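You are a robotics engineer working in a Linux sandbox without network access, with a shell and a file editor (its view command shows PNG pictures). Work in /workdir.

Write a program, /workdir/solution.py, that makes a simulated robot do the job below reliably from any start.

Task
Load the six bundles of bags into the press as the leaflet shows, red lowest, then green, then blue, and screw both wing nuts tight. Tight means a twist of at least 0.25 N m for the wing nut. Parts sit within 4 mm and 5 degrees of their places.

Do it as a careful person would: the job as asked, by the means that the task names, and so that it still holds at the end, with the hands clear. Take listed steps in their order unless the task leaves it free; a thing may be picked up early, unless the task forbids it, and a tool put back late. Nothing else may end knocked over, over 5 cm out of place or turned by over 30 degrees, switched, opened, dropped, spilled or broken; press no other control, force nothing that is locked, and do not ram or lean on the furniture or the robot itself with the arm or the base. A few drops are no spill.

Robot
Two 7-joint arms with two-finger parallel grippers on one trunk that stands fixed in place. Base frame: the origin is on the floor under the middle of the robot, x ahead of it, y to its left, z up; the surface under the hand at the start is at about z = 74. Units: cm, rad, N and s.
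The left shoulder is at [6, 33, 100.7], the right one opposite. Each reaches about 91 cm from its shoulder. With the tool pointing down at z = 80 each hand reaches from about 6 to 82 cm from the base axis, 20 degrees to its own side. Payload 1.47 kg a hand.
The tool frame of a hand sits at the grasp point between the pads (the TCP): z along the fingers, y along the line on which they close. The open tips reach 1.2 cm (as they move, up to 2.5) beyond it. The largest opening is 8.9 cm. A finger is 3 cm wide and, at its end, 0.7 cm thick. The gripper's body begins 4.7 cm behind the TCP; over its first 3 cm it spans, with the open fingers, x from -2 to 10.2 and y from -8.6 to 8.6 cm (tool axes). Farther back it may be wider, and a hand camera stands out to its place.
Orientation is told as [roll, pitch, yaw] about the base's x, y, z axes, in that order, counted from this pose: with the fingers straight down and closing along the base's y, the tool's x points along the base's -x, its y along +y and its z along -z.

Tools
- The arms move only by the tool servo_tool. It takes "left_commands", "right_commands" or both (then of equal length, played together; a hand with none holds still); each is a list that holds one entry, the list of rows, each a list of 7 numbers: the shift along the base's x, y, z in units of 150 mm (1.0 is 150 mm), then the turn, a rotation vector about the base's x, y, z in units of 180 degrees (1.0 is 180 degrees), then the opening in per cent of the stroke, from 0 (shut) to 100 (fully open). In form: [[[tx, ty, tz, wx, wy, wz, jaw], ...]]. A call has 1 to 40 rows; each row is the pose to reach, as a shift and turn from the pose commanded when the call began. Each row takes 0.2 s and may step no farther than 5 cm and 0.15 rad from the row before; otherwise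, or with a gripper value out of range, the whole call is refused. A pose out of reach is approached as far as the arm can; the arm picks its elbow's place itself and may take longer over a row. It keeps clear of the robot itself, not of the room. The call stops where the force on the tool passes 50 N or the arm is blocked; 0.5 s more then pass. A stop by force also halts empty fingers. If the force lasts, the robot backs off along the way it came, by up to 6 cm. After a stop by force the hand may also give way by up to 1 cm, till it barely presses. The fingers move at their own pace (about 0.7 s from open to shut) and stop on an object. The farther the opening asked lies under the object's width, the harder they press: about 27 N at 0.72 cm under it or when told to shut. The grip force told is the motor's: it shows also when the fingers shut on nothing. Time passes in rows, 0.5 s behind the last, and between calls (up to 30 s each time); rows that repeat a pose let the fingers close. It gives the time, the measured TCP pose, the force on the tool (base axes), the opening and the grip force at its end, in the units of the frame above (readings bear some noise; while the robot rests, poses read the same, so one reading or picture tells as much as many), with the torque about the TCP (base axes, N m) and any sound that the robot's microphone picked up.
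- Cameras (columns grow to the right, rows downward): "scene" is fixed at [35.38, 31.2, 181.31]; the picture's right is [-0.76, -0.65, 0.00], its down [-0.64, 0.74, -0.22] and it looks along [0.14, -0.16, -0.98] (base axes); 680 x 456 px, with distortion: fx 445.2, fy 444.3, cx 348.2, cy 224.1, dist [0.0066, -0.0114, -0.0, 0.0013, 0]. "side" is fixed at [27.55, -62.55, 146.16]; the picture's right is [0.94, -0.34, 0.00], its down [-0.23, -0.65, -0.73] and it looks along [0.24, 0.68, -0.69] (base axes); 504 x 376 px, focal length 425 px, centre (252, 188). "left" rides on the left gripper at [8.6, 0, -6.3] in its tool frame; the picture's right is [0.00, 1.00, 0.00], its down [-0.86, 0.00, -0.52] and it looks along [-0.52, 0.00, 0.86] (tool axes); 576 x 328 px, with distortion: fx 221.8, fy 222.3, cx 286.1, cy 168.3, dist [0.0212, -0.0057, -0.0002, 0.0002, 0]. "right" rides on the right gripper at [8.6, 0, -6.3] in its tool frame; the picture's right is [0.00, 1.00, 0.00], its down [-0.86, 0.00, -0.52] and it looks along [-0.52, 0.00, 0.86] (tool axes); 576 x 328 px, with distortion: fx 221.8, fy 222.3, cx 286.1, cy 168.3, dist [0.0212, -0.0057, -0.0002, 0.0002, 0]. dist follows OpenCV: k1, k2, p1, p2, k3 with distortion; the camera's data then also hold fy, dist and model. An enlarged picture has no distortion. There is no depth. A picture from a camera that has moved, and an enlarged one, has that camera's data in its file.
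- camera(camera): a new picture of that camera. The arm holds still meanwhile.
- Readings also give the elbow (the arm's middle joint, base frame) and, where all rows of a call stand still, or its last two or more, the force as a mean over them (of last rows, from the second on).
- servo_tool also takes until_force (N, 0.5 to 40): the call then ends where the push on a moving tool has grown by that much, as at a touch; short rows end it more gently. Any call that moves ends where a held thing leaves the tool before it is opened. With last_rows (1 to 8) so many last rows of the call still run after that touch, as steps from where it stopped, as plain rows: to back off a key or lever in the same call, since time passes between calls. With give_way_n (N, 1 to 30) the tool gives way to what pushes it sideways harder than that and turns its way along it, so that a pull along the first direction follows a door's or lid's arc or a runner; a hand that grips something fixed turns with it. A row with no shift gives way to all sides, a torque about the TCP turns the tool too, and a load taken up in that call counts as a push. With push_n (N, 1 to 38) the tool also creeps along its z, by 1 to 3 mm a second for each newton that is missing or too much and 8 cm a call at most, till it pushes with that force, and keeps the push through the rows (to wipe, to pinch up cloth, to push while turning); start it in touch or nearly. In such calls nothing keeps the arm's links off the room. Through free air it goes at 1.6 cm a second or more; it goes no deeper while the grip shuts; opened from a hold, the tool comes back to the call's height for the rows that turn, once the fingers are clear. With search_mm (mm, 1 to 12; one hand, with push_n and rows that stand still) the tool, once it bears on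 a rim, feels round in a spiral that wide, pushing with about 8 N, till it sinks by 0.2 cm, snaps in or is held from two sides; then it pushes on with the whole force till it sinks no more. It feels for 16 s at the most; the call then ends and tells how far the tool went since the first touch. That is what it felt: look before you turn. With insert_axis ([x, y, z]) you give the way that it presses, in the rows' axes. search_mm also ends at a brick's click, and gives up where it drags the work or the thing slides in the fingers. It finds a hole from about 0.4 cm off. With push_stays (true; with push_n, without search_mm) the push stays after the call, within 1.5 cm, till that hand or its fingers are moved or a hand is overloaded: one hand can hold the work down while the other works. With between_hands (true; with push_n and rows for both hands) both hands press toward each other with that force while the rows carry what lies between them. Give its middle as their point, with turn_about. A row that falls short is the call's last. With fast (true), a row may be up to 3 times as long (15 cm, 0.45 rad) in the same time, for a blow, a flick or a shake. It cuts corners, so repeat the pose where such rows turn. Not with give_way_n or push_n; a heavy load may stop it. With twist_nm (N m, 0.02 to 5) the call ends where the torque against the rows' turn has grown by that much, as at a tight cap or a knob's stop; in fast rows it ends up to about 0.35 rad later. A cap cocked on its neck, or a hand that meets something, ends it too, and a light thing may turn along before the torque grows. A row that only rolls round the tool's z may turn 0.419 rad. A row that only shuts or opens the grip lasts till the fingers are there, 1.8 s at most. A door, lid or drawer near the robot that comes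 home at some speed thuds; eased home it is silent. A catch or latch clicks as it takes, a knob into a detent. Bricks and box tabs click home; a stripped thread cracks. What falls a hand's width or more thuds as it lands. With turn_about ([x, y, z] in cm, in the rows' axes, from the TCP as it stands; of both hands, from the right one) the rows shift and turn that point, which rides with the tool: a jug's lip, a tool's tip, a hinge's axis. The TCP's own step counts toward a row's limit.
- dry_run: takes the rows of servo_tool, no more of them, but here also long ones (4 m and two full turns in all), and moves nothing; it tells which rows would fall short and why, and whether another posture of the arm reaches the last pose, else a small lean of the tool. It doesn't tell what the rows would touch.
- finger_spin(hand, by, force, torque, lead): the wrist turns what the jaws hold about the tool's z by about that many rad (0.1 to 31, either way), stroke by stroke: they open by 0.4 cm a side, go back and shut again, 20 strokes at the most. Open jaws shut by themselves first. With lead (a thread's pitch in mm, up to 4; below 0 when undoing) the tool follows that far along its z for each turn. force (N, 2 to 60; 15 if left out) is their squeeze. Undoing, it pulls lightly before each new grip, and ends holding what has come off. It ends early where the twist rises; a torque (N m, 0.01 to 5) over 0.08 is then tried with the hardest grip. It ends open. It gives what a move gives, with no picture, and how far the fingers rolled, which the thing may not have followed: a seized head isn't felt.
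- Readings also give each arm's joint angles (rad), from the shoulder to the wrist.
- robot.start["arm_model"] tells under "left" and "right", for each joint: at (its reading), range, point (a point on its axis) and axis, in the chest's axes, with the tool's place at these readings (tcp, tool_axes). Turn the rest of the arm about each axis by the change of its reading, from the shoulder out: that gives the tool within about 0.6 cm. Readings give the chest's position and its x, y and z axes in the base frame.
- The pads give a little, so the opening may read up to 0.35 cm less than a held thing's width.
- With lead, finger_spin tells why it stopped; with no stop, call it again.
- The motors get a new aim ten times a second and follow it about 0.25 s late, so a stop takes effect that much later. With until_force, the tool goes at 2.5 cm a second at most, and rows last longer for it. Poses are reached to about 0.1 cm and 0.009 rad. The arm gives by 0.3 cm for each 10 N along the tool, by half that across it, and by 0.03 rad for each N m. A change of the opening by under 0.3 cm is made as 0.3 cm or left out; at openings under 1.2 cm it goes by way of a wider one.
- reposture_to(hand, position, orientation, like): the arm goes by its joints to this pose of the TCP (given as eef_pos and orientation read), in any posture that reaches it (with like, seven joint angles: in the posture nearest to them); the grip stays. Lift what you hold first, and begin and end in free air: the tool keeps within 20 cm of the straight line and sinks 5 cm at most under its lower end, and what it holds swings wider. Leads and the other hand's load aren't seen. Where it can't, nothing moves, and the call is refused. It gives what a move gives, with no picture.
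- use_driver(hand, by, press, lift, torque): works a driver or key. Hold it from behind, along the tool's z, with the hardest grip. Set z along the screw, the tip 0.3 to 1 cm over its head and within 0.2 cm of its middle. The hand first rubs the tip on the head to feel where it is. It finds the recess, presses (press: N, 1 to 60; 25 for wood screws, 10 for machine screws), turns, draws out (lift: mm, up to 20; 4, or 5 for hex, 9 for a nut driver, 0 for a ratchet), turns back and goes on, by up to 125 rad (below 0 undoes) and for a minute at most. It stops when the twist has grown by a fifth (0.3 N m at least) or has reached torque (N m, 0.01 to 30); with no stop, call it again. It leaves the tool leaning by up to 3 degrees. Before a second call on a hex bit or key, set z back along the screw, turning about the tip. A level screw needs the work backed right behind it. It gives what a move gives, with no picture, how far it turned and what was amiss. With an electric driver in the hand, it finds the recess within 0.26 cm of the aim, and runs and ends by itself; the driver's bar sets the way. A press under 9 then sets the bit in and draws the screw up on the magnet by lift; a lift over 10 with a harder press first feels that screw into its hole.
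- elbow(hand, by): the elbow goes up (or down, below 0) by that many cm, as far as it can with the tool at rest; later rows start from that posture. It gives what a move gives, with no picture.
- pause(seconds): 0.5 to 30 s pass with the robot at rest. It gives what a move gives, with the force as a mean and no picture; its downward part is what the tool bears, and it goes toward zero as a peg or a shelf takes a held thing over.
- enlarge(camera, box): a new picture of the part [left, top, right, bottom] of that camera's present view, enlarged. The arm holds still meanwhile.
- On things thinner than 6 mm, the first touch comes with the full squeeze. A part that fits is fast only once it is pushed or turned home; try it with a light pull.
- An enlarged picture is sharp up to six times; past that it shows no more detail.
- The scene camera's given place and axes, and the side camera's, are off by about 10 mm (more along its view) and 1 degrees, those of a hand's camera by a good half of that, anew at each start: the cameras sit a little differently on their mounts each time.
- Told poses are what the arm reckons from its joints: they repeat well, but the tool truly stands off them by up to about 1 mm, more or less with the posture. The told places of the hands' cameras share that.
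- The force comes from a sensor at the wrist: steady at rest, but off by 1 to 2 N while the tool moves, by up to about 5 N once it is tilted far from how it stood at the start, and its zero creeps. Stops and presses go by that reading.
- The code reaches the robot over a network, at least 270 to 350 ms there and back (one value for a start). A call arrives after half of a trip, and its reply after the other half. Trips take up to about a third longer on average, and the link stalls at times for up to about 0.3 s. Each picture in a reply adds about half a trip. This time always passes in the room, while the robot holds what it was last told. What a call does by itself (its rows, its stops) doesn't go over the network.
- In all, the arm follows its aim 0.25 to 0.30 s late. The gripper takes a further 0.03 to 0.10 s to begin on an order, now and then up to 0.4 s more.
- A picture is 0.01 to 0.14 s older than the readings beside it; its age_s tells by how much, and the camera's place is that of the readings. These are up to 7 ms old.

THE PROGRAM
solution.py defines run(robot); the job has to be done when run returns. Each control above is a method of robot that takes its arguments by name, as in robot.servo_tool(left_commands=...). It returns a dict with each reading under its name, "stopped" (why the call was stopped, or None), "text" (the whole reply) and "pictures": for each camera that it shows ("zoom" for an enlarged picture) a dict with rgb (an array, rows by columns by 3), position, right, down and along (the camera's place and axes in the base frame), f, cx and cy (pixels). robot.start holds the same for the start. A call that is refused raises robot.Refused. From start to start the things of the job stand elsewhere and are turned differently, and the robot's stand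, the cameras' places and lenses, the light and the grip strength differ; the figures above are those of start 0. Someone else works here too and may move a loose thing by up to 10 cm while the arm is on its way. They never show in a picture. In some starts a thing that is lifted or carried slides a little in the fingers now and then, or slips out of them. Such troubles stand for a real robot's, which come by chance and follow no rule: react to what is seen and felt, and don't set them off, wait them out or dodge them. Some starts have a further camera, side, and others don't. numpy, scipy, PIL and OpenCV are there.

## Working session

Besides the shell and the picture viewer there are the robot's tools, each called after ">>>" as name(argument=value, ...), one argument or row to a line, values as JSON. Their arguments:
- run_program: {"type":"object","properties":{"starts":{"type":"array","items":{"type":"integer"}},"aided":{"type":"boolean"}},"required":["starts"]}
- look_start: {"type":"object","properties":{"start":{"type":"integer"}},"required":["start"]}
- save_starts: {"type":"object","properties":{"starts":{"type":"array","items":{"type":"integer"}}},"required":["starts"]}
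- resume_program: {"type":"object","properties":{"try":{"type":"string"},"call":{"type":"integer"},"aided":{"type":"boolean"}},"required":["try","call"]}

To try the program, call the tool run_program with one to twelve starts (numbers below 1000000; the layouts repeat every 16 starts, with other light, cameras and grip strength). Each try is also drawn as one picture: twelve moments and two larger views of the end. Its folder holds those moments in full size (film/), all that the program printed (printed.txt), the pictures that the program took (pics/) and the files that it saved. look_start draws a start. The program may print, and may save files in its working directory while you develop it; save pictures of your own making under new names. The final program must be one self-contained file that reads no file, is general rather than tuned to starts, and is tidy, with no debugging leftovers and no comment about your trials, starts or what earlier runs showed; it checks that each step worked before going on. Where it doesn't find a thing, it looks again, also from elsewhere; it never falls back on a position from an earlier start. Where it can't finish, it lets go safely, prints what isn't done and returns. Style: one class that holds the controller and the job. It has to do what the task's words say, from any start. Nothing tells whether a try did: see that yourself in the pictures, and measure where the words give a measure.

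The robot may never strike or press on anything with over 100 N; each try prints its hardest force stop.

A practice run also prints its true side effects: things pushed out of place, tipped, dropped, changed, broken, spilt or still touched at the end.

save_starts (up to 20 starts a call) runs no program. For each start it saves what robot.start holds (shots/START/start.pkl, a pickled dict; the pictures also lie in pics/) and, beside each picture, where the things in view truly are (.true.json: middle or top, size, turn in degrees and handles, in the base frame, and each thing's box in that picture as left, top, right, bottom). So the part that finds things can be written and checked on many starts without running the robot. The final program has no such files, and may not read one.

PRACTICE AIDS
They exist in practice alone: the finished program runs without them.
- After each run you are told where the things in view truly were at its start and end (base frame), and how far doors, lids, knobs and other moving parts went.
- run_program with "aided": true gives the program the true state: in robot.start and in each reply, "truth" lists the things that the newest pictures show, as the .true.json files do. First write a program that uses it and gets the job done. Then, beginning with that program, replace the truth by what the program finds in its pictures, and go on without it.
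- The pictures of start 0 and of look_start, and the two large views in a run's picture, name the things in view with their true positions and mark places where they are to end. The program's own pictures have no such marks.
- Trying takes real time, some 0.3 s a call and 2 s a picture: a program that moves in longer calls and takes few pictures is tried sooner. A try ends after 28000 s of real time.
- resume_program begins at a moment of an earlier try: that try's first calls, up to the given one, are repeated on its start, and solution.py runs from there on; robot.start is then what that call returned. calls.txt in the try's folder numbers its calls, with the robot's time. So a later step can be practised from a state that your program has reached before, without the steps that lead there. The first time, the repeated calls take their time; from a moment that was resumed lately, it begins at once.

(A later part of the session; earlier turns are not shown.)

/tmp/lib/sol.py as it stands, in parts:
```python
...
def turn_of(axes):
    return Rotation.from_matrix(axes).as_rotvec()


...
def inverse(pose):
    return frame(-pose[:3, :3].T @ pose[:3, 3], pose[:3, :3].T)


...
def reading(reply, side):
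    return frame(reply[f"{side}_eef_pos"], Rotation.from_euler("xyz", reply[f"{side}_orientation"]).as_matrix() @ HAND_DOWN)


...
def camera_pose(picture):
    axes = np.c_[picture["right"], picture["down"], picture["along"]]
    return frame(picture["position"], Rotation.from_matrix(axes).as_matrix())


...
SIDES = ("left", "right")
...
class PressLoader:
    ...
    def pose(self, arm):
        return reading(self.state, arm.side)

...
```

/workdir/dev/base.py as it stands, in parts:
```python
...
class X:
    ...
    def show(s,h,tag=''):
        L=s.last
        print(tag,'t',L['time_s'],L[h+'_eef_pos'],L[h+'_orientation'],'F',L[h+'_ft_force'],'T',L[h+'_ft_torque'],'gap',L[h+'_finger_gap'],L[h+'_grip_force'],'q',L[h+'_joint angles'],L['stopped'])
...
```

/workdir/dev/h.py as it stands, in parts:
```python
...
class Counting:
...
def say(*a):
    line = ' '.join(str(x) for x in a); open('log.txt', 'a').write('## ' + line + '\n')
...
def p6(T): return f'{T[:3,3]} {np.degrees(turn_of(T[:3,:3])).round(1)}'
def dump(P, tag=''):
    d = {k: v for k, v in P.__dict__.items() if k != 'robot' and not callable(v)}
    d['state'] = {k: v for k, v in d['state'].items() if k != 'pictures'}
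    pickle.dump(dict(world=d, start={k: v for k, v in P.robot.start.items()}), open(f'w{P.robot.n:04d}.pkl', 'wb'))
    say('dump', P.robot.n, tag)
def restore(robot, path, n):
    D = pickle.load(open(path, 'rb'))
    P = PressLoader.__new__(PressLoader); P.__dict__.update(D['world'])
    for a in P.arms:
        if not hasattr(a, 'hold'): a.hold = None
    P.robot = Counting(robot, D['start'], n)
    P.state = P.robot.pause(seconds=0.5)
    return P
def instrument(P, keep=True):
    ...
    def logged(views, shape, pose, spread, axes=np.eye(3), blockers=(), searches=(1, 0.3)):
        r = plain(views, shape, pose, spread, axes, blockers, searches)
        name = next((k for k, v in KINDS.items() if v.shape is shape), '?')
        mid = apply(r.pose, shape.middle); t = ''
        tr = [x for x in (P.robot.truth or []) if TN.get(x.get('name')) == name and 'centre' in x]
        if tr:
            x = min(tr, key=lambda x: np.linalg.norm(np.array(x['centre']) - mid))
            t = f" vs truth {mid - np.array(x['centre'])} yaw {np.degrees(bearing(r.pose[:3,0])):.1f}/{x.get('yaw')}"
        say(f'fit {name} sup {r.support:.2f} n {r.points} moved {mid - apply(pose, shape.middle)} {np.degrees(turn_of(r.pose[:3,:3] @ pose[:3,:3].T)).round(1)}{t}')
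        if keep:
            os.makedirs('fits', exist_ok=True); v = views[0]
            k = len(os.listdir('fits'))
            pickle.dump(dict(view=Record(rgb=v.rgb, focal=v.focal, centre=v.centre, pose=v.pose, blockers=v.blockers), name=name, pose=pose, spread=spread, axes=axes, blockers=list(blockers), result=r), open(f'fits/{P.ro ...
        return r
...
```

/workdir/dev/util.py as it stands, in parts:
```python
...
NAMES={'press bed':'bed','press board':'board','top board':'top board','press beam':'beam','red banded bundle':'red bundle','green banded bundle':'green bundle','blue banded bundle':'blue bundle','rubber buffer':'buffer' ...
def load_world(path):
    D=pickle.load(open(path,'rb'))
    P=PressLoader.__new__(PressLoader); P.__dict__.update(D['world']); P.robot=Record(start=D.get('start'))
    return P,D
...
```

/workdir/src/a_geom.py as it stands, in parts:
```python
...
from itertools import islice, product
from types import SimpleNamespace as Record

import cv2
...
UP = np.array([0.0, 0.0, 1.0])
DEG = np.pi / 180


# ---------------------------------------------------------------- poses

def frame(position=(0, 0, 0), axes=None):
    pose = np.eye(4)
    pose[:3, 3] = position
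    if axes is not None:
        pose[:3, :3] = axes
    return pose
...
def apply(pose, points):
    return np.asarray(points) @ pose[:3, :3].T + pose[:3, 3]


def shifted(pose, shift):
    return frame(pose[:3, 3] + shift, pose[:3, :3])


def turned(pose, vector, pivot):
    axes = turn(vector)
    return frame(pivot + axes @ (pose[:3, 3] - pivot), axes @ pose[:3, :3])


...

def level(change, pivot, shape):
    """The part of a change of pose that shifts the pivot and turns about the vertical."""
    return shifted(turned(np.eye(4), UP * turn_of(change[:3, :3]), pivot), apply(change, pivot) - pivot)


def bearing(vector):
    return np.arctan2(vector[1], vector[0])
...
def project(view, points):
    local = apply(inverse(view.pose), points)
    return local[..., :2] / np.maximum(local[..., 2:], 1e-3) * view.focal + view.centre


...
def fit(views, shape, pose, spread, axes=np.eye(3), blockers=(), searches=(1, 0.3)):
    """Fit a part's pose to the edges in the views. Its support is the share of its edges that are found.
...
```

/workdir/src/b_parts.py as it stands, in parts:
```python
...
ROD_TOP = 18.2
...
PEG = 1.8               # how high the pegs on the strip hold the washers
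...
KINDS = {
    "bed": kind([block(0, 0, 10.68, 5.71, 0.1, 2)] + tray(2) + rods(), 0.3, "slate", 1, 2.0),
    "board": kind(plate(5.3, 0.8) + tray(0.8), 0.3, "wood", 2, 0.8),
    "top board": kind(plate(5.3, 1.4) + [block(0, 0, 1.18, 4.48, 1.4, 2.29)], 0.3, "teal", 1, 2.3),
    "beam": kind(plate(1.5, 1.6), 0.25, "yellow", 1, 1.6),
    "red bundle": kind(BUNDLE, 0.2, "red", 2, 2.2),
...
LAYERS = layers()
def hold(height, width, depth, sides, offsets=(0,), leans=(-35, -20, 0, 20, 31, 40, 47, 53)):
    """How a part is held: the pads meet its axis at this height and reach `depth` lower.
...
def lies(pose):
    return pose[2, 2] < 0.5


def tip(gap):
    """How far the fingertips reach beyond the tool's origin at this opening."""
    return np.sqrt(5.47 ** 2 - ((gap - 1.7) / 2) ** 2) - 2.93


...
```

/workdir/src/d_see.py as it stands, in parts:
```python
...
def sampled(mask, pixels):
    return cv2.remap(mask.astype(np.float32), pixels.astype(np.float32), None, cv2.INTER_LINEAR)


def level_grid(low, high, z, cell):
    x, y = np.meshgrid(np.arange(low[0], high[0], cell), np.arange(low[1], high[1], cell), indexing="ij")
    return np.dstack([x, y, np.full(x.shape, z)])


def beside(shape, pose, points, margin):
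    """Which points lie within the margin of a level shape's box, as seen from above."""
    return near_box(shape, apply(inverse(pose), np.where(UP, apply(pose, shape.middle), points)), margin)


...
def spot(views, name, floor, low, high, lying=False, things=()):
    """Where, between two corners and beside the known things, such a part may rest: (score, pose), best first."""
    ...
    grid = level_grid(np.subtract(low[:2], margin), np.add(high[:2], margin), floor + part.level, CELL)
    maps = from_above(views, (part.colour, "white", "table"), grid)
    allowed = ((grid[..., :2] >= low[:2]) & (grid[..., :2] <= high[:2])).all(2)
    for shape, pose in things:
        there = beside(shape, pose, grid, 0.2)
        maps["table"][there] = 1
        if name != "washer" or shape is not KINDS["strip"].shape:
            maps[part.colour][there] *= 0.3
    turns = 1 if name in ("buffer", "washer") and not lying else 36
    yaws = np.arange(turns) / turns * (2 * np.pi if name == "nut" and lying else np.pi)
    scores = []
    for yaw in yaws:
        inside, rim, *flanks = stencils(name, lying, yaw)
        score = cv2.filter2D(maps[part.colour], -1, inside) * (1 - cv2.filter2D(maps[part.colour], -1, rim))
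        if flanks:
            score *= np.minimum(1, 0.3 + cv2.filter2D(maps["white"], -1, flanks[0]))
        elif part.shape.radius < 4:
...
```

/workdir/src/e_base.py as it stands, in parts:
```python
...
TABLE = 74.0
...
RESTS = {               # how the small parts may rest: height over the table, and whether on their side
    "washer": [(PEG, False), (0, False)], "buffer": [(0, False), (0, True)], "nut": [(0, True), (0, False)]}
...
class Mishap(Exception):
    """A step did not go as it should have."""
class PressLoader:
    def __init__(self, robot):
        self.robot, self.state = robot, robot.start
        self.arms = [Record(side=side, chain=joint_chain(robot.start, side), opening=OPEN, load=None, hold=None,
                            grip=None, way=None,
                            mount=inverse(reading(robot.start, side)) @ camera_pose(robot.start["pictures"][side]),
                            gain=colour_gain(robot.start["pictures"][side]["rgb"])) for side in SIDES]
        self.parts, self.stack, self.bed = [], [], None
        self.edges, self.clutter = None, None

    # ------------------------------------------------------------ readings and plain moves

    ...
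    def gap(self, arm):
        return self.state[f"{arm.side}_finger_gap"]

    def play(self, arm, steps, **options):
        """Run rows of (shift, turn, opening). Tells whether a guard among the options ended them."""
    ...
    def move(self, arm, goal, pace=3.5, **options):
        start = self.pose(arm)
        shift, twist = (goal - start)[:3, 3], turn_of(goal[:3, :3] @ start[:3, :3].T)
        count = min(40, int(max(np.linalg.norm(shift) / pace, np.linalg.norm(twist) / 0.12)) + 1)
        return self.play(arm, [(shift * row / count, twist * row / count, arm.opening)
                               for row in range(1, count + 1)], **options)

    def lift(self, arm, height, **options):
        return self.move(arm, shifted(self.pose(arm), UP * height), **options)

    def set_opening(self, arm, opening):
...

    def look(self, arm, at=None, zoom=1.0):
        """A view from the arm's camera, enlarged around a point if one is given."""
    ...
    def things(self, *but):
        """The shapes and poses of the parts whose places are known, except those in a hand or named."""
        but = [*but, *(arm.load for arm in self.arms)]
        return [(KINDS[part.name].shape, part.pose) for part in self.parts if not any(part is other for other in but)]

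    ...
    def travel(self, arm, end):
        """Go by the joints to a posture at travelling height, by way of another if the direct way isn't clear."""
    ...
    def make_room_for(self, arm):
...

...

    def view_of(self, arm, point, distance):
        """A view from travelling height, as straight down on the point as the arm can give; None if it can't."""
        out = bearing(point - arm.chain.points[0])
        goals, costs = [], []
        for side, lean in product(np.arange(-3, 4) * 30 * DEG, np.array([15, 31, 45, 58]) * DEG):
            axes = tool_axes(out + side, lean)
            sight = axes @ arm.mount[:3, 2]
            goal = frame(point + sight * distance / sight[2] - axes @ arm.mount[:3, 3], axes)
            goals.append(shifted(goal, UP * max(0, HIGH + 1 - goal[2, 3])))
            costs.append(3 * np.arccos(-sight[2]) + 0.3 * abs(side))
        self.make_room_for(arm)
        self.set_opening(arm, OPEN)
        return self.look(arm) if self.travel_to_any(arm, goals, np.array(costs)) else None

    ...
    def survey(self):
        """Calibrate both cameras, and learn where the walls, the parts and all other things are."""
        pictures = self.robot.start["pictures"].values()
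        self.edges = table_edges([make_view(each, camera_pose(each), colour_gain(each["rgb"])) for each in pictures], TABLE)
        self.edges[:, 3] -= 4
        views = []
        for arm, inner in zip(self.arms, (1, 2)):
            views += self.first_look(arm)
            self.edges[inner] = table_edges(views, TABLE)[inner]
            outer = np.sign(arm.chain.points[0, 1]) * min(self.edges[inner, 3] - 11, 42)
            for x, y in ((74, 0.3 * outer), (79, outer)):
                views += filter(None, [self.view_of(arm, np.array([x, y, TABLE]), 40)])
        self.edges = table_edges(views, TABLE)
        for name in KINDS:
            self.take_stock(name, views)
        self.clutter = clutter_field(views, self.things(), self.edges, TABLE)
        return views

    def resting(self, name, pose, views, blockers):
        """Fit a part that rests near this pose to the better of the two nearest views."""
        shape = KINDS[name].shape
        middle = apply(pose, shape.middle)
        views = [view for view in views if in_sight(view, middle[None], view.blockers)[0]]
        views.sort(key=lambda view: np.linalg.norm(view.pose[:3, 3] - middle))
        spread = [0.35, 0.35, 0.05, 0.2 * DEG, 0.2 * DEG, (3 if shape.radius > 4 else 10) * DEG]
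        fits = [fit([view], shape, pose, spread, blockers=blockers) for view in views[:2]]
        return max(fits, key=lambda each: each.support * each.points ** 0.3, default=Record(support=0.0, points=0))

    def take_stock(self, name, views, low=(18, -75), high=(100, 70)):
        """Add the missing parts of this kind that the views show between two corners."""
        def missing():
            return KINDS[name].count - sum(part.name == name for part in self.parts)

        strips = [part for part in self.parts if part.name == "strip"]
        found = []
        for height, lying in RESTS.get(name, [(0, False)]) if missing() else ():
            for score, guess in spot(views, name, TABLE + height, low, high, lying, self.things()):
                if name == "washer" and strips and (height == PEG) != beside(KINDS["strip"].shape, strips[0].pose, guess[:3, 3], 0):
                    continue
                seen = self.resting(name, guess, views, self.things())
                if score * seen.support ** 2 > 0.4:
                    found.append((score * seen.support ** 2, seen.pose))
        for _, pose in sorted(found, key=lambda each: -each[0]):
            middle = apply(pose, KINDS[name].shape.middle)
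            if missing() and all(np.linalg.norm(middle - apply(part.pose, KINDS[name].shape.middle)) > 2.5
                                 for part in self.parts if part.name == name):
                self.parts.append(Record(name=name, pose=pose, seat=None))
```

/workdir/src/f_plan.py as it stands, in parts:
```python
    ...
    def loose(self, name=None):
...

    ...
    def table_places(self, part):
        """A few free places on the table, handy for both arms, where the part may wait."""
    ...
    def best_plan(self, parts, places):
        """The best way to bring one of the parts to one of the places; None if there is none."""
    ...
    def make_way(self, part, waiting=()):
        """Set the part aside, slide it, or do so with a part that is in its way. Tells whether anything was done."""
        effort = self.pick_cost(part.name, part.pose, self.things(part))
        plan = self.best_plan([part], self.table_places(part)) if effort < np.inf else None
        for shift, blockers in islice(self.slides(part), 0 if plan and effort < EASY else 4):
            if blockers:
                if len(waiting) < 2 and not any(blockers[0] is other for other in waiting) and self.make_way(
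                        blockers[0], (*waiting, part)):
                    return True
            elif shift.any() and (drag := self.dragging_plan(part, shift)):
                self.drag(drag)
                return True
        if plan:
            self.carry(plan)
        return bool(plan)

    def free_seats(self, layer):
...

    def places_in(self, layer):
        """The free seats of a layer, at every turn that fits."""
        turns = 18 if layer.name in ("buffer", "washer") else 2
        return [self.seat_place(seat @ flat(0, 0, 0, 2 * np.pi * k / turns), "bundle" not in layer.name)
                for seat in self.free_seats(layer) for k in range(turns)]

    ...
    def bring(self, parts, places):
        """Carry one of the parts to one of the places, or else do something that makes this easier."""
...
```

View /workdir/runs/014_start3/film.png

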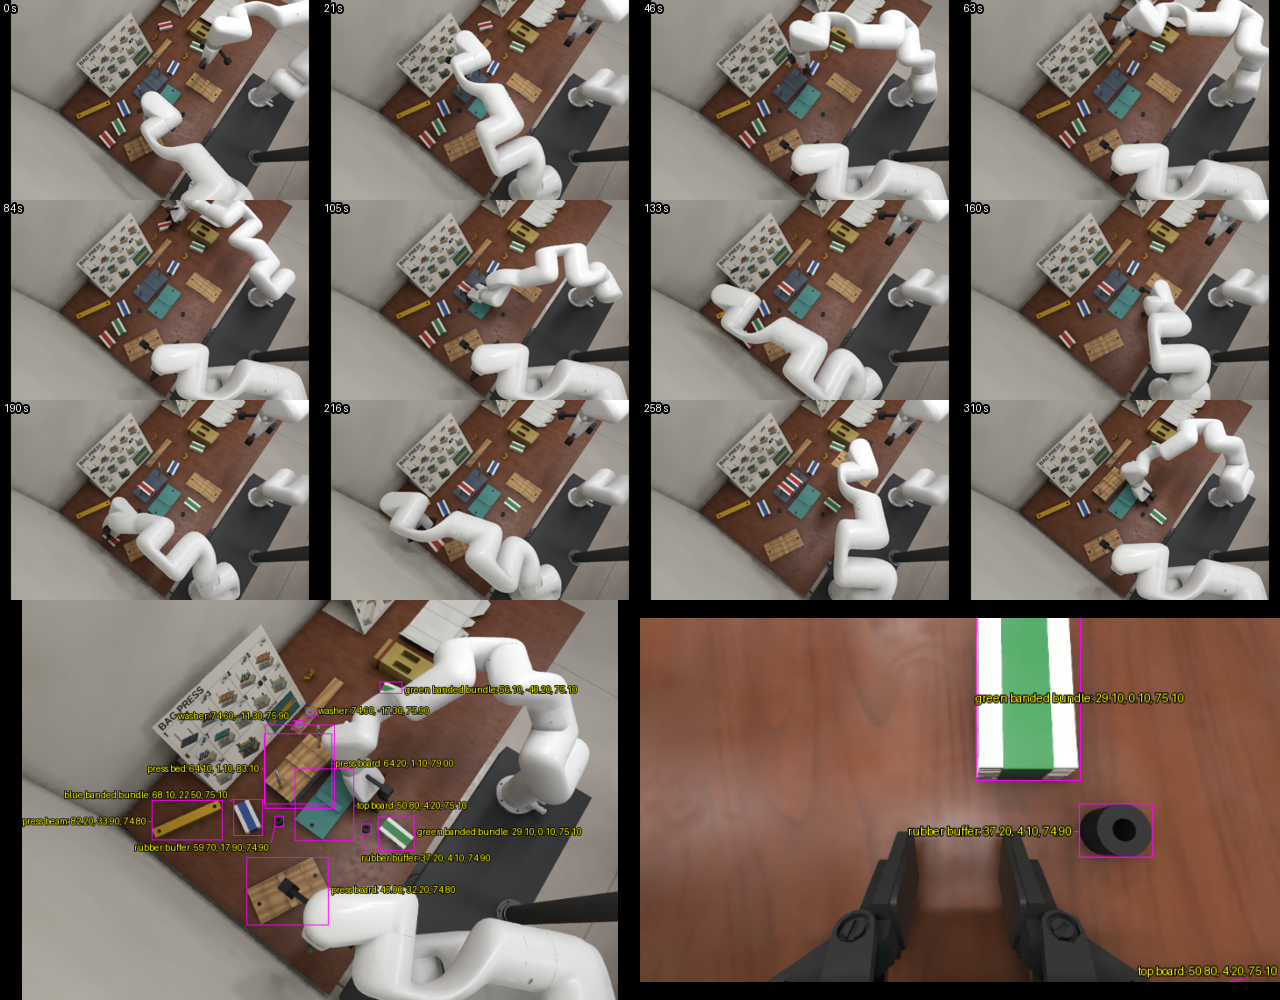

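```bash
cd /workdir; cat > dev/lg <<'EOF'
#!/bin/bash
# lg run [from] [to]: compact log
f=/workdir/runs/$1/log.txt; grep -v "joints allow\||  *stopped in row" $f | awk -v a=${2:-0} -v b=${3:-99999} '{ if ($1+0>0) n=$1+0; if (n>=a && n<=b) print }' | sed -e "s/servo_tool //; s/STOP stopped in row \([0-9]*\) ([a-z]* hand): the force on the tool changed by as much.*/TOUCH r\1/; s/  */ /g; s/{} //; s/'//g" | cut -c1-${W:-190}
EOF
chmod +x dev/lg; dev/lg 014_start3 116
```

```text
116 t=239.7 l p=[ 60.76 -2.24 103.98] F=[-0.2 -0.7 0. ] T=[ 0.09 -0.05 0.01] gap=3.12 g=0.0
117 reposture_to {hand: left} t=243.3 l p=[ 36.58 -18.44 104.02] F=[ 0.2 -0.1 0. ] T=[ 0.03 0.03 -0.03] gap=3.12 g=0.2
118 t=245.3 l p=[ 36.7 -18.35 85.84] F=[0.1 0.3 0. ] T=[-0.04 0.01 -0.03] gap=3.12 g=0.0
119 camera {camera: left}
## fit board sup 0.82 n 780 moved [ 0.1 -0.16 0.07] [-0. -0.1 -0.1] vs truth [ 0.04 -0.05 0.1 ] yaw -1.1/-1.0
120 t=247.2 l p=[ 36.77 -18.6 85.82] F=[ 0.2 0.2 -0.1] T=[-0.02 0.02 -0.04] gap=3.12 g=0.1
121 {until_force: 3.0} t=251.3 l p=[ 36.77 -18.53 77.86] F=[ 0.3 -0.2 -0.2] T=[ 0.03 0.03 -0.04] gap=3.12 g=0.1
122 t=252.7 l p=[ 36.76 -18.53 77.87] F=[ 0.3 -0.1 -0.1] T=[-0.05 -0.03 -0.07] gap=2.01 g=23.1
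123 t=254.5 l p=[ 36.78 -18.48 80.82] F=[ 0.1 0. -1.5] T=[-0.01 -0.01 -0.04] gap=2.01 g=23.3
124 t=255.9 l p=[ 36.7 -18.49 85.79] F=[ 0.2 0.1 -1.2] T=[ 0.01 0.02 -0.04] gap=2.01 g=23.5
125 t=257.9 l p=[ 36.69 -18.39 103.95] F=[ 0.6 -0.2 -1.9] T=[ 0. 0.07 -0.06] gap=2.01 g=23.6
126 reposture_to {hand: left} t=261.0 l p=[ 58.31 1.52 104.05] F=[-0.5 -0.9 -1.3] T=[ 0.12 -0.1 0.02] gap=2.01 g=23.0
127 camera {camera: left}
## fit board sup 0.87 n 698 moved [-0.07 0.07 -0.07] [-0.1 -0. -0.1] vs truth [-0.04 0.06 0.01] yaw 85.9/86.0
## fit bed sup 0.85 n 622 moved [-0. 0.06 -0.04] [0.2 0.1 0.3] vs truth [0.03 0.09 0.01] yaw 86.5/-93.0
128 t=263.0 l p=[58.27 1.54 98.55] F=[-0.2 -0.6 -0.9] T=[ 0.09 -0.02 0.01] gap=2.01 g=22.9
129 camera {camera: left}
## fit board sup 0.85 n 698 moved [-0. -0. 0.01] [ 0. -0.1 0. ] vs truth [ 0.01 -0. 0.02] yaw 86.4/87.0
## fit bed sup 0.78 n 615 moved [0.04 0.05 0.03] [0.1 0. 0.2] vs truth [0.07 0.09 0.08] yaw 86.4/-93.0
130 t=265.4 l p=[64.33 1.14 98.59] F=[ 0. -0.6 -1.4] T=[ 0.08 -0.03 0. ] gap=2.01 g=23.5
131 {until_force: 3.0} t=268.1 l p=[64.33 1.12 94.53] F=[-0.3 -0.1 -1.4] T=[ 0.03 -0.07 -0.01] gap=2.01 g=23.2
132 {until_force: 3.0} t=274.5 l p=[64.35 1.09 82.04] F=[-0.2 -0.7 0. ] T=[ 0.1 -0.03 0.01] gap=2.01 g=22.9 TOUCH r27
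133 {until_force: 3.0} t=275.9 l p=[64.32 1.11 82.04] F=[-0.2 -0.4 0.2] T=[ 0.06 -0.08 -0.02] gap=2.01 g=22.7 TOUCH r2
134 t=277.3 l p=[64.32 1.11 82.04] F=[-0.1 -0.4 -0.1] T=[ 0.06 -0.03 0. ] gap=2.55 g=0.1
135 t=279.0 l p=[64.3 1.12 85.07] F=[-0.1 -0.3 -0.5] T=[ 0.04 -0.04 0. ] gap=2.55 g=0.1
136 t=280.6 l p=[64.27 1.13 98.51] F=[ 0.1 -0.4 -0.8] T=[ 0.06 -0.02 0. ] gap=2.55 g=0.1
137 camera {camera: left}
138 t=282.2 l p=[64.32 1.15 98.55] F=[-0.2 -0.3 -0.2] T=[ 0.05 -0.06 -0.01] gap=2.55 g=0.0
139 t=283.9 l p=[ 58.2 1.5 104.02] F=[ 0.1 -0.1 -0.2] T=[ 0.02 0. -0.02] gap=2.55 g=0.1
## dump 139 board
140 reposture_to {hand: left} t=295.2 l p=[ 30. 32.99 110.04] F=[ 0.3 0.5 -0.4] T=[-0.04 0.05 -0.02] gap=2.55 g=0.1
141 t=296.6 r p=[ 30. -37.97 109.98] F=[ 0.4 0.2 -0.2] T=[-0.02 0.06 -0.01] gap=6.19 g=0.1
142 reposture_to {hand: right} t=300.8 r p=[ 39.39 -4.27 103.95] F=[ 0.3 0.4 -0.2] T=[-0.03 0. 0.05] gap=6.19 g=0.1
143 t=302.8 r p=[39.34 -4.15 85.78] F=[ 0. 0.5 -0.2] T=[-0.04 -0.03 0.05] gap=6.19 g=0.0
144 camera {camera: right}
## fit green bundle sup 1.00 n 266 moved [0.02 0.03 0.02] [ 0. -0. 0.] vs truth [-0.08 0.01 -0.02] yaw 86.2/-94.0
145 t=304.4 r p=[39.42 -4.31 85.77] F=[ 0.2 0.4 -0.1] T=[-0.04 -0.03 0.06] gap=6.19 g=0.0
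146 {until_force: 3.0} t=308.6 r p=[39.36 -4.17 77.71] F=[ 0.4 0.3 -0.3] T=[-0.03 0.02 0.04] gap=6.19 g=0.0
147 t=310.0 r p=[39.36 -4.17 77.73] F=[ 0.2 0.2 -0.1] T=[-0.03 -0.02 0.05] gap=3.99 g=0.0
```

```bash
cd /workdir; ls runs/014_start3/pics | head -50 | tr '\n' ' '; cat runs/014_start3/pics/$(ls runs/014_start3/pics | grep json | tail -1); ls runs/014_start3/fits | tr '\n' ' '; cat > dev/c1.py <<'EOF'
from util import *
P,D=load_world('/workdir/runs/014_start3/w0139.pkl')
st=D['start']
nom={s:inverse(reading(st,s))@camera_pose(st['pictures'][s]) for s in SIDES}
import os
js=sorted(f for f in glob.glob('/workdir/runs/014_start3/pics/*.json') if 'true' not in f)
cams=[(f,json.load(open(f))) for f in js]
for f in sorted(glob.glob('/workdir/runs/014_start3/fits/*.pkl')):
    d=pickle.load(open(f,'rb')); v=d['view']
    best=None
    for jf,c in cams:
        if 'position' not in c: continue
        for a in P.arms:
            hand=v.pose@inverse(a.mount); h2=camera_pose(c)@inverse(nom[a.side]); e=np.linalg.norm((hand-h2)[:3,3])+10*np.linalg.norm((hand-h2)[:3,:3])
            if best is None or e<best[0]: best=(e,os.path.basename(jf),(h2-hand)[:3,3],np.degrees(turn_of(h2[:3,:3]@hand[:3,:3].T)))
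    print(os.path.basename(f),best[1:])
EOF
cd dev; python c1.py
```

```text
041_right.json 041_right.png 048_right.json 048_right.png 059_right.json 059_right.png 061_right.json 061_right.png 070_right.json 070_right.png 080_left.json 080_left.png 090_left.json 090_left.png 099_left.json 099_left.png 107_left.json 107_left.png 121_left.json 121_left.png 130_left.json 130_left.png 132_left.json 132_left.png 140_left.json 140_left.png 147_left.json 147_left.png 156_left.json 156_left.png 158_left.json 158_left.png 167_left.json 167_left.png 175_right.json 175_right.png {"position": [36.8, -3.93, 96.15], "right": [0.0662, 0.9978, -0.003], "down": [0.986, -0.0659, -0.1528], "along": [-0.1527, 0.007, -0.9882], "f": 221.8, "cx": 286.1, "cy": 168.3, "fy": 222.3, "dist": [0.0212, -0.0057, -0.0002, 0.0002, 0], "model": "radial", "age_s": 0.092}0037_0.pkl 0045_1.pkl 0045_2.pkl 0047_3.pkl 0047_4.pkl 0062_5.pkl 0070_6.pkl 0084_7.pkl 0096_8.pkl 0104_10.pkl 0104_9.pkl 0106_11.pkl 0106_12.pkl 0119_13.pkl 0127_14.pkl 0127_15.pkl 0129_16.pkl 0129_17.pkl 0144_18.pkl 0037_0.pkl ('048_right.json', array([-0.065,  0.241,  0.078]), array([-0.08 , -0.035, -0.009]))
0045_1.pkl ('059_right.json', array([0.036, 0.164, 0.007]), array([-0.055,  0.015,  0.064]))
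0045_2.pkl ('059_right.json', array([0.036, 0.164, 0.007]), array([-0.055,  0.015,  0.064]))
0047_3.pkl ('061_right.json', array([-0.06 ,  0.118, -0.124]), array([-0.099,  0.172,  0.064]))
0047_4.pkl ('061_right.json', array([-0.06 ,  0.118, -0.124]), array([-0.099,  0.172,  0.064]))
0062_5.pkl ('080_left.json', array([-0.125, -0.111, -0.022]), array([-0.012,  0.077,  0.017]))
0070_6.pkl ('090_left.json', array([-0.069, -0.136,  0.045]), array([-0.07 ,  0.037, -0.042]))
0084_7.pkl ('107_left.json', array([-0.153, -0.021,  0.019]), array([-0.059,  0.061, -0.042]))
0096_8.pkl ('121_left.json', array([-0.112, -0.166,  0.044]), array([0.015, 0.08 , 0.   ]))
0104_10.pkl ('130_left.json', array([-0.002,  0.008,  0.057]), array([ 0.041, -0.059,  0.088]))
0104_9.pkl ('130_left.json', array([-0.002,  0.008,  0.057]), array([ 0.041, -0.059,  0.088]))
0106_11.pkl ('132_left.json', array([-0.007,  0.02 ,  0.021]), array([-0.005,  0.054, -0.021]))
0106_12.pkl ('132_left.json', array([-0.007,  0.02 ,  0.021]), array([-0.005,  0.054, -0.021]))
0119_13.pkl ('147_left.json', array([-0.103, -0.006, -0.052]), array([0.095, 0.075, 0.055]))
0127_14.pkl ('156_left.json', array([-0.102, -0.171,  0.003]), array([-0.048, -0.007,  0.025]))
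0127_15.pkl ('156_left.json', array([-0.102, -0.171,  0.003]), array([-0.048, -0.007,  0.025]))
0129_16.pkl ('158_left.json', array([-0.116, -0.186, -0.05 ]), array([-0.034,  0.177,  0.004]))
0129_17.pkl ('158_left.json', array([-0.116, -0.186, -0.05 ]), array([-0.034,  0.177,  0.004]))
0144_18.pkl ('175_right.json', array([-0.035, -0.073,  0.01 ]), array([ 0.013, -0.077, -0.007]))
```

```bash
cd /workdir; python - <<'EOF'
p='/workdir/src/a_geom.py'; s=open(p).read()
s=s.replace('''def level(change, pivot, shape):
    """The part of a change of pose that shifts the pivot and turns about the vertical."""
    return shifted(turned(np.eye(4), UP * turn_of(change[:3, :3]), pivot), apply(change, pivot) - pivot)


''','''def apart(a, b, shape):
    """How far the points of a shape move, at the most, between two poses."""
    return np.linalg.norm(apply(a, shape.points) - apply(b, shape.points), axis=1).max()


''')
s=s.replace("from types import SimpleNamespace as Record\n","")
s=s.replace('''DEG = np.pi / 180

''','''DEG = np.pi / 180


class Record:
    """A few named values."""

    def __init__(self, **values):
        vars(self).update(values)

''',1)
open(p,'w').write(s)

p='/workdir/src/b_parts.py'; s=open(p).read()
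s=s.replace('''def tip(gap):''','''def is_round(name, lying=False):
    return name in ("buffer", "washer") and not lying


def tip(gap):''')
open(p,'w').write(s)

p='/workdir/src/d_see.py'; s=open(p).read()
s=s.replace('''turns = 1 if name in ("buffer", "washer") and not lying else 36''','''turns = 1 if is_round(name, lying) else 36''')
open(p,'w').write(s)

p='/workdir/src/e_base.py'; s=open(p).read()
s=s.replace('''        count = min(40, int(max(np.linalg.norm(shift) / pace, np.linalg.norm(twist) / 0.12)) + 1)
        return self.play(arm, [(shift * row / count, twist * row / count, arm.opening)
                               for row in range(1, count + 1)], **options)''','''        count = min(38, int(max(np.linalg.norm(shift) / pace, np.linalg.norm(twist) / 0.12)) + 1)
        shares = np.r_[np.arange(1, count + 1) / count, [] if options else [1, 1]]
        return self.play(arm, [(shift * share, twist * share, arm.opening) for share in shares], **options)''')
s=s.replace('''        but = [*but, *(arm.load for arm in self.arms)]
        return [(KINDS[part.name].shape, part.pose) for part in self.parts if not any(part is other for other in but)]''','''        but = [*but, *(arm.load for arm in self.arms)]
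        return [(KINDS[part.name].shape, part.pose) for part in self.parts if part not in but]''')
s=s.replace('''    def view_of(self, arm, point, distance):''','''    def view_of(self, arm, point, distance, variety=0.0):''')
s=s.replace('''            costs.append(3 * np.arccos(-sight[2]) + 0.3 * abs(side))''','''            costs.append(3 * np.arccos(-sight[2]) + 0.3 * abs(side) + variety * self.random.random())''')
s=s.replace('''        self.edges, self.clutter = None, None
''','''        self.edges, self.clutter = None, None
        self.random = np.random.default_rng(0)
''')
s=s.replace('''        for name in KINDS:
            self.take_stock(name, views)
        self.clutter''','''        for name in KINDS:
            self.take_stock(name, views)
        views += self.search(self.bed.pose[:3, 3], views)
        self.clutter''')
s=s.replace('''        spread = [0.35, 0.35, 0.05, 0.2 * DEG, 0.2 * DEG, (3 if shape.radius > 4 else 10) * DEG]
''','''        yaw = 0.01 if is_round(name, lies(pose)) else 3 if shape.radius > 4 else 10
        spread = [0.35, 0.35, 0.05, 0.2 * DEG, 0.2 * DEG, yaw * DEG]
''')
a=s.index("    def take_stock(")
s=s[:a]+'''    def missing(self, name):
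        return KINDS[name].count - sum(part.name == name for part in self.parts)

    def take_stock(self, name, views):
        """Add the missing parts of this kind that the views show."""
        strips = [part for part in self.parts if part.name == "strip"]
        found = []
        for height, lying in RESTS.get(name, [(0, False)]) if self.missing(name) else ():
            for score, guess in spot(views, name, TABLE + height, (18, -75), (100, 70), lying, self.things()):
                if name == "washer" and strips and (height == PEG) != beside(KINDS["strip"].shape, strips[0].pose, guess[:3, 3], 0):
                    continue
                seen = self.resting(name, guess, views, self.things())
                if score * seen.support ** 2 > 0.4:
                    found.append((score * seen.support ** 2, seen.pose))
        for _, pose in sorted(found, key=lambda each: -each[0]):
            middle = apply(pose, KINDS[name].shape.middle)
            if self.missing(name) and all(np.linalg.norm(middle - apply(part.pose, KINDS[name].shape.middle)) > 2.5
                                          for part in self.parts if part.name == name):
                self.parts.append(Record(name=name, pose=pose, seat=None))

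    def gone(self, part, view):
        """Whether the view shows bare table where the part was."""
        shape = KINDS[part.name].shape
        points = apply(part.pose, shape.middle + 0.7 * (shape.points - shape.middle))
        return sampled(view.masks["bare"], project(view, points)[None]).mean() > (0.75 if part.name == "nut" else 0.4)

    def search(self, near, earlier=()):
        """Look for the missing parts, first around a point and then from ever farther places. Gives the views."""
        near, views = np.r_[near[:2], TABLE], []
        places = level_grid((38, -48), (80, 45), TABLE, 20).reshape(-1, 3)
        places = places[np.argsort(np.linalg.norm(places - near, axis=1))]
        for number, point in enumerate([near, near, *places]):
            if not any(self.missing(layer.name) for layer in LAYERS):
                break
            arms = sorted(self.arms, key=lambda arm: np.linalg.norm(arm.chain.points[0] - point))
            view = self.view_of(arms[number == 1], point, 38, variety=min(number, 2))
            if view:
                views.append(view)
                self.parts = [part for part in self.parts if part not in self.loose() or not self.gone(part, view)]
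                for name in KINDS:
                    self.take_stock(name, [view])
        return views
'''
open(p,'w').write(s)

p='/workdir/src/f_plan.py'; s=open(p).read()
s=s.replace("not any(blockers[0] is other for other in waiting) and self.make_way(\n                        blockers[0], (*waiting, part)):","blockers[0] not in waiting and self.make_way(blockers[0], (*waiting, part)):")
s=s.replace('''turns = 18 if layer.name in ("buffer", "washer") else 2''','''turns = 18 if is_round(layer.name) else 2''')
open(p,'w').write(s)
EOF
cat > src/g_carry.py <<'EOF'

    # ------------------------------------------------------------ picking up and putting down

    def feel(self, arm, goal, force=3.0):
        """Go toward the goal till the hand is there or bears on something. Gives the distance that is left."""
        left = np.inf
        while True:
            stopped, before = self.move(arm, goal, pace=0.5, until_force=force), left
            self.check_hold(arm)
            left = np.linalg.norm((goal - self.pose(arm))[:3, 3])
            if not stopped or left < 0.1 or left > before - 0.25:
                return left

    def holds(self, arm):
        return arm.load is not None and self.gap(arm) > arm.hold.width - 0.6

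    def check_hold(self, arm):
        if arm.load and not self.holds(arm):
            raise Mishap(f"the {arm.load.name} is not in the fingers")

    def look_at(self, arm, part):
        shape = KINDS[part.name].shape
        pose = self.pose(arm) @ arm.grip if arm.load is part else part.pose
        return self.look(arm, apply(pose, shape.middle), 2) if shape.radius < 4 else self.look(arm)

    def measure_resting(self, arm, part):
        """Measure a loose part afresh. Gives its change of pose; it counts as missing if it isn't there."""
        seen = self.resting(part.name, part.pose, [self.look_at(arm, part)], self.things(part))
        if seen.support < 0.55:
            self.parts.remove(part)
            raise Mishap(f"the {part.name} is not where it was")
        change, part.pose = seen.pose @ inverse(part.pose), seen.pose
        return change

    def measure_grip(self, arm, view, doubt):
        """See how the load sits in the fingers."""
        hand, shape = self.pose(arm), KINDS[arm.load.name].shape
        spread = np.array([0.5, 0.1, 0.4, DEG, 6 * DEG, DEG])
        for wider in (1, 3):
            seen = fit([view], shape, hand @ arm.grip, doubt * spread * wider ** np.array([1, 0, 1, 0, 1, 0]), hand[:3, :3])
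            if seen.support > 0.6:
                arm.grip = inverse(hand) @ seen.pose
                return
        raise Mishap(f"the {arm.load.name} can't be made out in the fingers")

    def measure_seat(self, arm, view, place, doubt):
        """Where the view shows a place in the press to be: by the rods, or else by the tray that it lies in."""
        base = self.bed if place.threaded else next(part for part in self.stack[::-1] if "bundle" not in part.name)
        blockers = self.things(base) + ([(KINDS[arm.load.name].shape, self.pose(arm) @ arm.grip)] if arm.load else [])
        seen = fit([view], KINDS[base.name].shape, self.bed.pose @ base.seat,
                   doubt * np.array([0.4, 0.4, 0.2, 0.3 * DEG, 0.3 * DEG, 1.5 * DEG]), blockers=blockers)
        if seen.support < 0.5:
            raise Mishap("the press is not where it was")
        return seen.pose @ inverse(base.seat) @ place.seat

    def approach(self, arm, part, way, opening):
        """Hover over a resting part and measure it afresh. Gives the way's goal, put right for that."""
        self.make_room_for(arm)
        self.set_opening(arm, opening)
        self.travel(arm, way.path[0])
        arm.way = way
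        self.move(arm, shifted(way.goal, UP * way.rise))
        goal = self.measure_resting(arm, part) @ way.goal
        self.move(arm, shifted(goal, UP * way.rise))
        return goal

    def withdraw(self, arm):
        """Go straight up, and back to where the arm's way began."""
        if arm.way:
            height = arm.way.goal[2, 3] + arm.way.rise - self.pose(arm)[2, 3]
            if height > 0.5:
                self.lift(arm, height, pace=1.5)
            self.move(arm, arm.way.high)
            arm.way = None

    def pick(self, plan):
        arm, part = plan.arm, plan.part
        goal = self.approach(arm, part, plan.pick, plan.hold.width + 1.2)
        left, before = self.feel(arm, goal), part.pose
        self.measure_resting(arm, part)
        if left > 0.3 or apart(before, part.pose, KINDS[part.name].shape) > 0.8:
            raise Mishap(f"the fingers don't fit around the {part.name}")
        arm.load, arm.hold, arm.grip = part, plan.hold, inverse(self.pose(arm)) @ part.pose
        self.set_opening(arm, plan.hold.width - 1.0)
        self.check_hold(arm)
        self.lift(arm, 3, pace=0.7)
        self.withdraw(arm)
        self.check_hold(arm)

    def aim(self, plan, doubt):
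        """Measure the load and its place. Gives the hand's pose that brings the two together."""
        arm, place = plan.arm, plan.place
        view = self.look_at(arm, plan.part) if doubt < 1 else self.look(arm)
        self.measure_grip(arm, view, doubt)
        if apart(arm.grip, plan.grip, KINDS[plan.part.name].shape) > 0.8:
            raise Mishap(f"the {plan.part.name} has shifted in the fingers")
        return (place.pose if place.seat is None else self.measure_seat(arm, view, place, doubt)) @ inverse(arm.grip)

    def thread_on(self, arm, goal):
        """Slip the load over the rods' tips."""
        tips = shifted(goal, UP * (self.bed.pose[2, 3] + ROD_TOP - (goal @ arm.grip)[2, 3]))
        if self.feel(arm, shifted(tips, -UP * 1.2)) > 0.6:
            self.play(arm, [(np.zeros(3), np.zeros(3), arm.opening)] * 2, push_n=4, search_mm=4, insert_axis=[0, 0, -1])
            if self.pose(arm)[2, 3] > tips[2, 3] - 0.6:
                raise Mishap(f"the {arm.load.name} does not go onto the rods")

    def deliver(self, plan):
        arm, part, way, place = plan.arm, plan.part, plan.put, plan.place
        self.make_room_for(arm)
        self.travel(arm, way.path[0])
        self.check_hold(arm)
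        goal = self.aim(plan, 1.0)
        arm.way = way
        self.move(arm, shifted(goal, UP * way.rise + way.aside))
        goal = self.aim(plan, 0.6)
        self.move(arm, shifted(goal, UP * way.rise), pace=2)
        if place.threaded:
            self.thread_on(arm, goal)
            goal = shifted(self.pose(arm), UP * (goal - self.pose(arm))[2, 3])
        if self.feel(arm, shifted(goal, -UP * 0.6)) > (0.85 if place.seat is not None and not place.threaded else 1.1):
            raise Mishap(f"the {part.name} does not go down to its place")
        part.pose, arm.load = place.pose, None
        self.set_opening(arm, arm.hold.width + 0.6)
        self.lift(arm, 2, pace=0.7)
        self.lift(arm, way.rise - 2, pace=2)
        if place.seat is None:
            self.measure_resting(arm, part)
        else:
            self.check_seat(arm, part, place)
        self.withdraw(arm)

    def check_seat(self, arm, part, place):
        """Count the part as loaded if it is seen in its seat."""
        view, shape = self.look(arm), KINDS[part.name].shape
        seat = self.measure_seat(arm, view, place, 0.6)
        seen = fit([view], shape, seat, [0.25, 0.25, 0.15, 1.5 * DEG, 1.5 * DEG, (0.01 if is_round(part.name) else 2) * DEG],
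                   blockers=self.things(part))
        print("seat", part.name, round(seen.support, 2), round(apart(seen.pose, seat, shape), 2))
        if seen.support < 0.55 or apart(seen.pose, seat, shape) > 0.45:
            part.pose = seen.pose
            raise Mishap(f"the {part.name} is not in its seat")
        part.seat = place.seat
        self.stack.append(part)

    def carry(self, plan):
        if plan.arm.load is None:
            self.pick(plan)
        self.deliver(plan)

    def drag(self, plan):
        arm, part = plan.arm, plan.part
        goal = self.approach(arm, part, plan.press, 0)
        if 0.2 < self.feel(arm, shifted(goal, -UP * 0.8)) < 1.4:
            self.move(arm, shifted(self.pose(arm), plan.shift), pace=0.5, push_n=4, insert_axis=[0, 0, -1])
        self.withdraw(arm)
        self.parts.remove(part)
        self.search(part.pose[:3, 3] + plan.shift)

    def recover(self):
        """After a mishap: get the hands clear, and find out what is held and where the loose parts now are."""
        self.state = self.robot.pause(seconds=1.0)
        arm = max(self.arms, key=lambda arm: (arm.way is not None, arm.load is not None, self.pose(arm)[0, 3]))
        near = self.pose(arm)[:3, 3]
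        if arm.load and not self.holds(arm):
            self.parts.remove(arm.load)
            arm.load = None
        self.withdraw(arm)
        if not arm.load:
            self.search(near)
EOF
cat > src/i_job.py <<'EOF'

    # ------------------------------------------------------------ the job

    def advance(self, layer):
        """Take one step toward filling the layer."""
        held = [arm.load for arm in self.arms if arm.load]
        if not held:
            if not self.loose(layer.name):
                raise Mishap(f"a {layer.name} is missing")
            return self.bring(self.loose(layer.name), self.places_in(layer))
        plan = held[0].name == layer.name and self.best_plan(held, self.places_in(layer))
        plan = plan or self.best_plan(held, self.table_places(held[0]))
        if not plan:
            raise Mishap(f"there is no place to put the {held[0].name}")
        self.deliver(plan)
EOF
python - <<'EOF'
p='/workdir/dev/h.py'; s=open(p).read()
s=s.replace("def dump(P, tag=''):",'''import types
def convert(x, to, memo):
    if id(x) in memo: return memo[id(x)]
    if isinstance(x, (Record, types.SimpleNamespace)):
        y = memo[id(x)] = to(); vars(y).update({k: convert(v, to, memo) for k, v in vars(x).items()}); return y
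    if type(x) in (list, tuple): return type(x)(convert(v, to, memo) for v in x)
    if type(x) is dict: return {k: convert(v, to, memo) for k, v in x.items()}
    return x
def save(obj, path): pickle.dump(convert(obj, types.SimpleNamespace, {}), open(path, 'wb'))
def load(path): return convert(pickle.load(open(path, 'rb')), Record, {})
def dump(P, tag=''):''')
s=s.replace("""pickle.dump(dict(world=d, start={k: v for k, v in P.robot.start.items()}), open(f'w{P.robot.n:04d}.pkl', 'wb'))""","""save(dict(world=d, start={k: v for k, v in P.robot.start.items()}), f'w{P.robot.n:04d}.pkl')""")
s=s.replace("D = pickle.load(open(path, 'rb'))\n    P =","D = load(path)\n    P =")
s=s.replace("    P.robot = Counting(robot, D['start'], n)","    P.random = np.random.default_rng(0)\n    P.robot = Counting(robot, D['start'], n)")
s=s.replace("pickle.dump(dict(view=Record(","save(dict(view=Record(").replace("result=r), open(f'fits/{P.robot.n:04d}_{k}.pkl', 'wb'))","result=r), f'fits/{P.robot.n:04d}_{k}.pkl')")
s+='''def fill(P, layers):
    for layer in layers:
        fails = 0
        while P.free_seats(layer):
            try:
                P.advance(layer); dump(P, layer.name)
            except Mishap as e:
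                say('MISHAP', e); print(P.robot.n, 'MISHAP', e); fails += 1
                if fails > 5: raise
                P.recover(); dump(P, 'recovered')
'''
open(p,'w').write(s)
p='/workdir/dev/util.py'; s=open(p).read()
s=s.replace("def load_world(path):\n    D=pickle.load(open(path,'rb'))",'''import types
def convert(x, to, memo):
    if id(x) in memo: return memo[id(x)]
    if isinstance(x, (Record, types.SimpleNamespace)):
        y = memo[id(x)] = to(); vars(y).update({k: convert(v, to, memo) for k, v in vars(x).items()}); return y
    if type(x) in (list, tuple): return type(x)(convert(v, to, memo) for v in x)
    if type(x) is dict: return {k: convert(v, to, memo) for k, v in x.items()}
    return x
def save(obj, path): pickle.dump(convert(obj, types.SimpleNamespace, {}), open(path, 'wb'))
def load(path): return convert(pickle.load(open(path, 'rb')), Record, {})
def load_world(path):
    D=load(path)''')
open(p,'w').write(s)
EOF
grep -n "dump" runs/014_start3/log.txt; tail -4 runs/014_start3/calls.txt; cp runs/014_start3/w0139.pkl /tmp/w.pkl
cat > dev/t1.py <<'EOF'
def run(robot):
    P = restore(robot, '/tmp/w.pkl', 139); instrument(P)
    try:
        fill(P, LAYERS[:-1])
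    except Exception:
        traceback.print_exc(file=sys.stdout)
EOF
pkill -f p1.py; cat /tmp/o1 | tail -n +3 | cut -c1-600; cat /tmp/o2 | tail -n +4 | cut -c1-600; dev/build.sh dev/h.py dev/t1.py
```

```text
49:## dump 56 red bundle
95:## dump 80 red bundle
119:## dump 91 red bundle
168:## dump 115 red bundle
218:## dump 139 board
144 303.1 s camera
145 304.4 s servo_tool
146 308.6 s servo_tool
147 310.0 s servo_tool
3 71s 2s red r4.2/40 [move gre(63,33) l0.9/0->gre(36,-4)] [drag red(64,42) 0.4->red(62,40)] red l8.1/-20 boa l0.2/20 gre r2.7/40 [drag gre(56,-40) 0.1->gre(54,-38)] gre r7.5/40 boa l1.2/-20 blu r2.4/40 blu l2.9/20 top r0.4/20 bea l3.1/31 buf r1.7/-20 buf l1.7/-20 was r1.0/20 was r4.4/47
2 64s [move blu(65,31) l5.5/20->blu(33,23)] [move buf(76,7) l2.2/20->buf(54,17)] [move buf(75,22) l1.4/0->buf(51,11)] 25s red r4.4/40 red l7.6/40 boa l0.4/0 gre l3.2/20 gre l3.5/20 boa l0.0/0 blu r2.5/40 blu l2.8/20 top l0.2/0 bea l1.9/0 buf l1.8/-20 buf l2.5/-35 was r0.9/20 was r1.6/40
4 58s [move blu(62,20) r3.2/-20->blu(48,14)] [move buf(73,9) l2.0/20->buf(51,5)] 24s red l2.9/40 red l5.1/20 boa l0.4/0 gre l3.5/-20 [drag gre(84,-30) 0.6->gre(82,-29)] gre r4.3/31 boa r0.4/20 blu r2.7/20 blu r3.3/20 top l0.2/0 bea l1.2/20 buf r1.9/-20 buf l3.5/47 was r0.8/20 was r1.8/47
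5 125s [move buf(72,-2) r2.7/31->buf(36,2)] [move buf(72,5) l2.4/-20->buf(36,-4)] 29s red r3.2/20 red l9.0/53 boa l0.5/0 gre l4.7/20 gre r5.3/-20 boa l1.0/0 blu r3.3/-20 blu l4.2/20 top l0.2/0 bea l1.6/0 buf l1.5/0 buf l1.7/20 was r0.8/20 was r1.7/-35
6 74s [move blu(64,21) r3.4/31->blu(51,11)] [move buf(75,5) l1.7/20->buf(42,8)] 17s red l3.5/20 red r4.0/20 boa l0.5/0 gre l2.9/31 gre l3.4/-20 boa l0.5/0 blu r2.5/31 blu r2.8/31 top l0.2/0 bea l1.3/0 buf l1.5/0 buf r3.8/53 was r0.8/20 was r1.4/31
8 82s [move buf(74,13) l1.9/20->buf(45,-1)] [move buf(74,19) l1.5/0->buf(54,14)] 25s red r2.8/31 red l3.6/31 boa l0.4/0 gre r2.6/40 gre l3.8/20 boa l0.0/0 blu r2.5/40 blu l6.4/40 top l0.2/0 bea l1.8/0 buf l1.5/0 buf r2.0/-20 was r0.9/20 was r1.7/40
10 84s [move buf(74,9) l2.1/-20->buf(48,2)] 16s red l2.8/40 red r4.2/31 boa l0.5/0 gre l2.6/40 gre l3.9/-20 boa r0.4/20 blu r3.0/-20 blu r8.8/53 top l0.4/20 bea l1.3/0 buf l1.5/0 buf l1.7/20 was r0.8/20 was r0.9/20
11 67s [move buf(74,11) l2.6/-20->buf(48,17)] 12s red r2.7/-35 red l7.8/31 boa l0.3/0 gre r2.6/40 gre l4.3/-20 boa l0.4/-20 blu l2.6/31 blu r4.2/40 top l0.2/0 bea l1.4/0 buf l1.7/20 buf l4.9/31 was r0.8/20 was r1.0/20
12 60s [move buf(74,2) l4.9/-20->buf(54,8)] 15s red r2.4/40 red l4.4/20 boa l0.4/0 gre r2.8/40 gre l5.1/20 boa l0.0/0 blu r2.6/31 blu l4.4/20 top l0.2/0 bea l1.3/0 buf r1.7/-20 buf l2.0/-20 was r0.8/20 was r2.7/31
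13 85s [move buf(75,-2) r1.8/31->buf(51,2)] 12s red r2.4/40 red l3.1/31 boa l0.2/20 gre l4.3/40 [move gre(64,-11) r5.2/0->gre(51,20)] gre r2.8/40 boa l0.7/0 blu r2.4/40 blu l5.3/20 top l0.2/0 [drag bea(75,21) 0.5->bea(72,21)] bea l1.3/-20 buf r1.7/0 buf l1.7/-20 was r0.8/20 was r1.2/31
1567 solution.py
```

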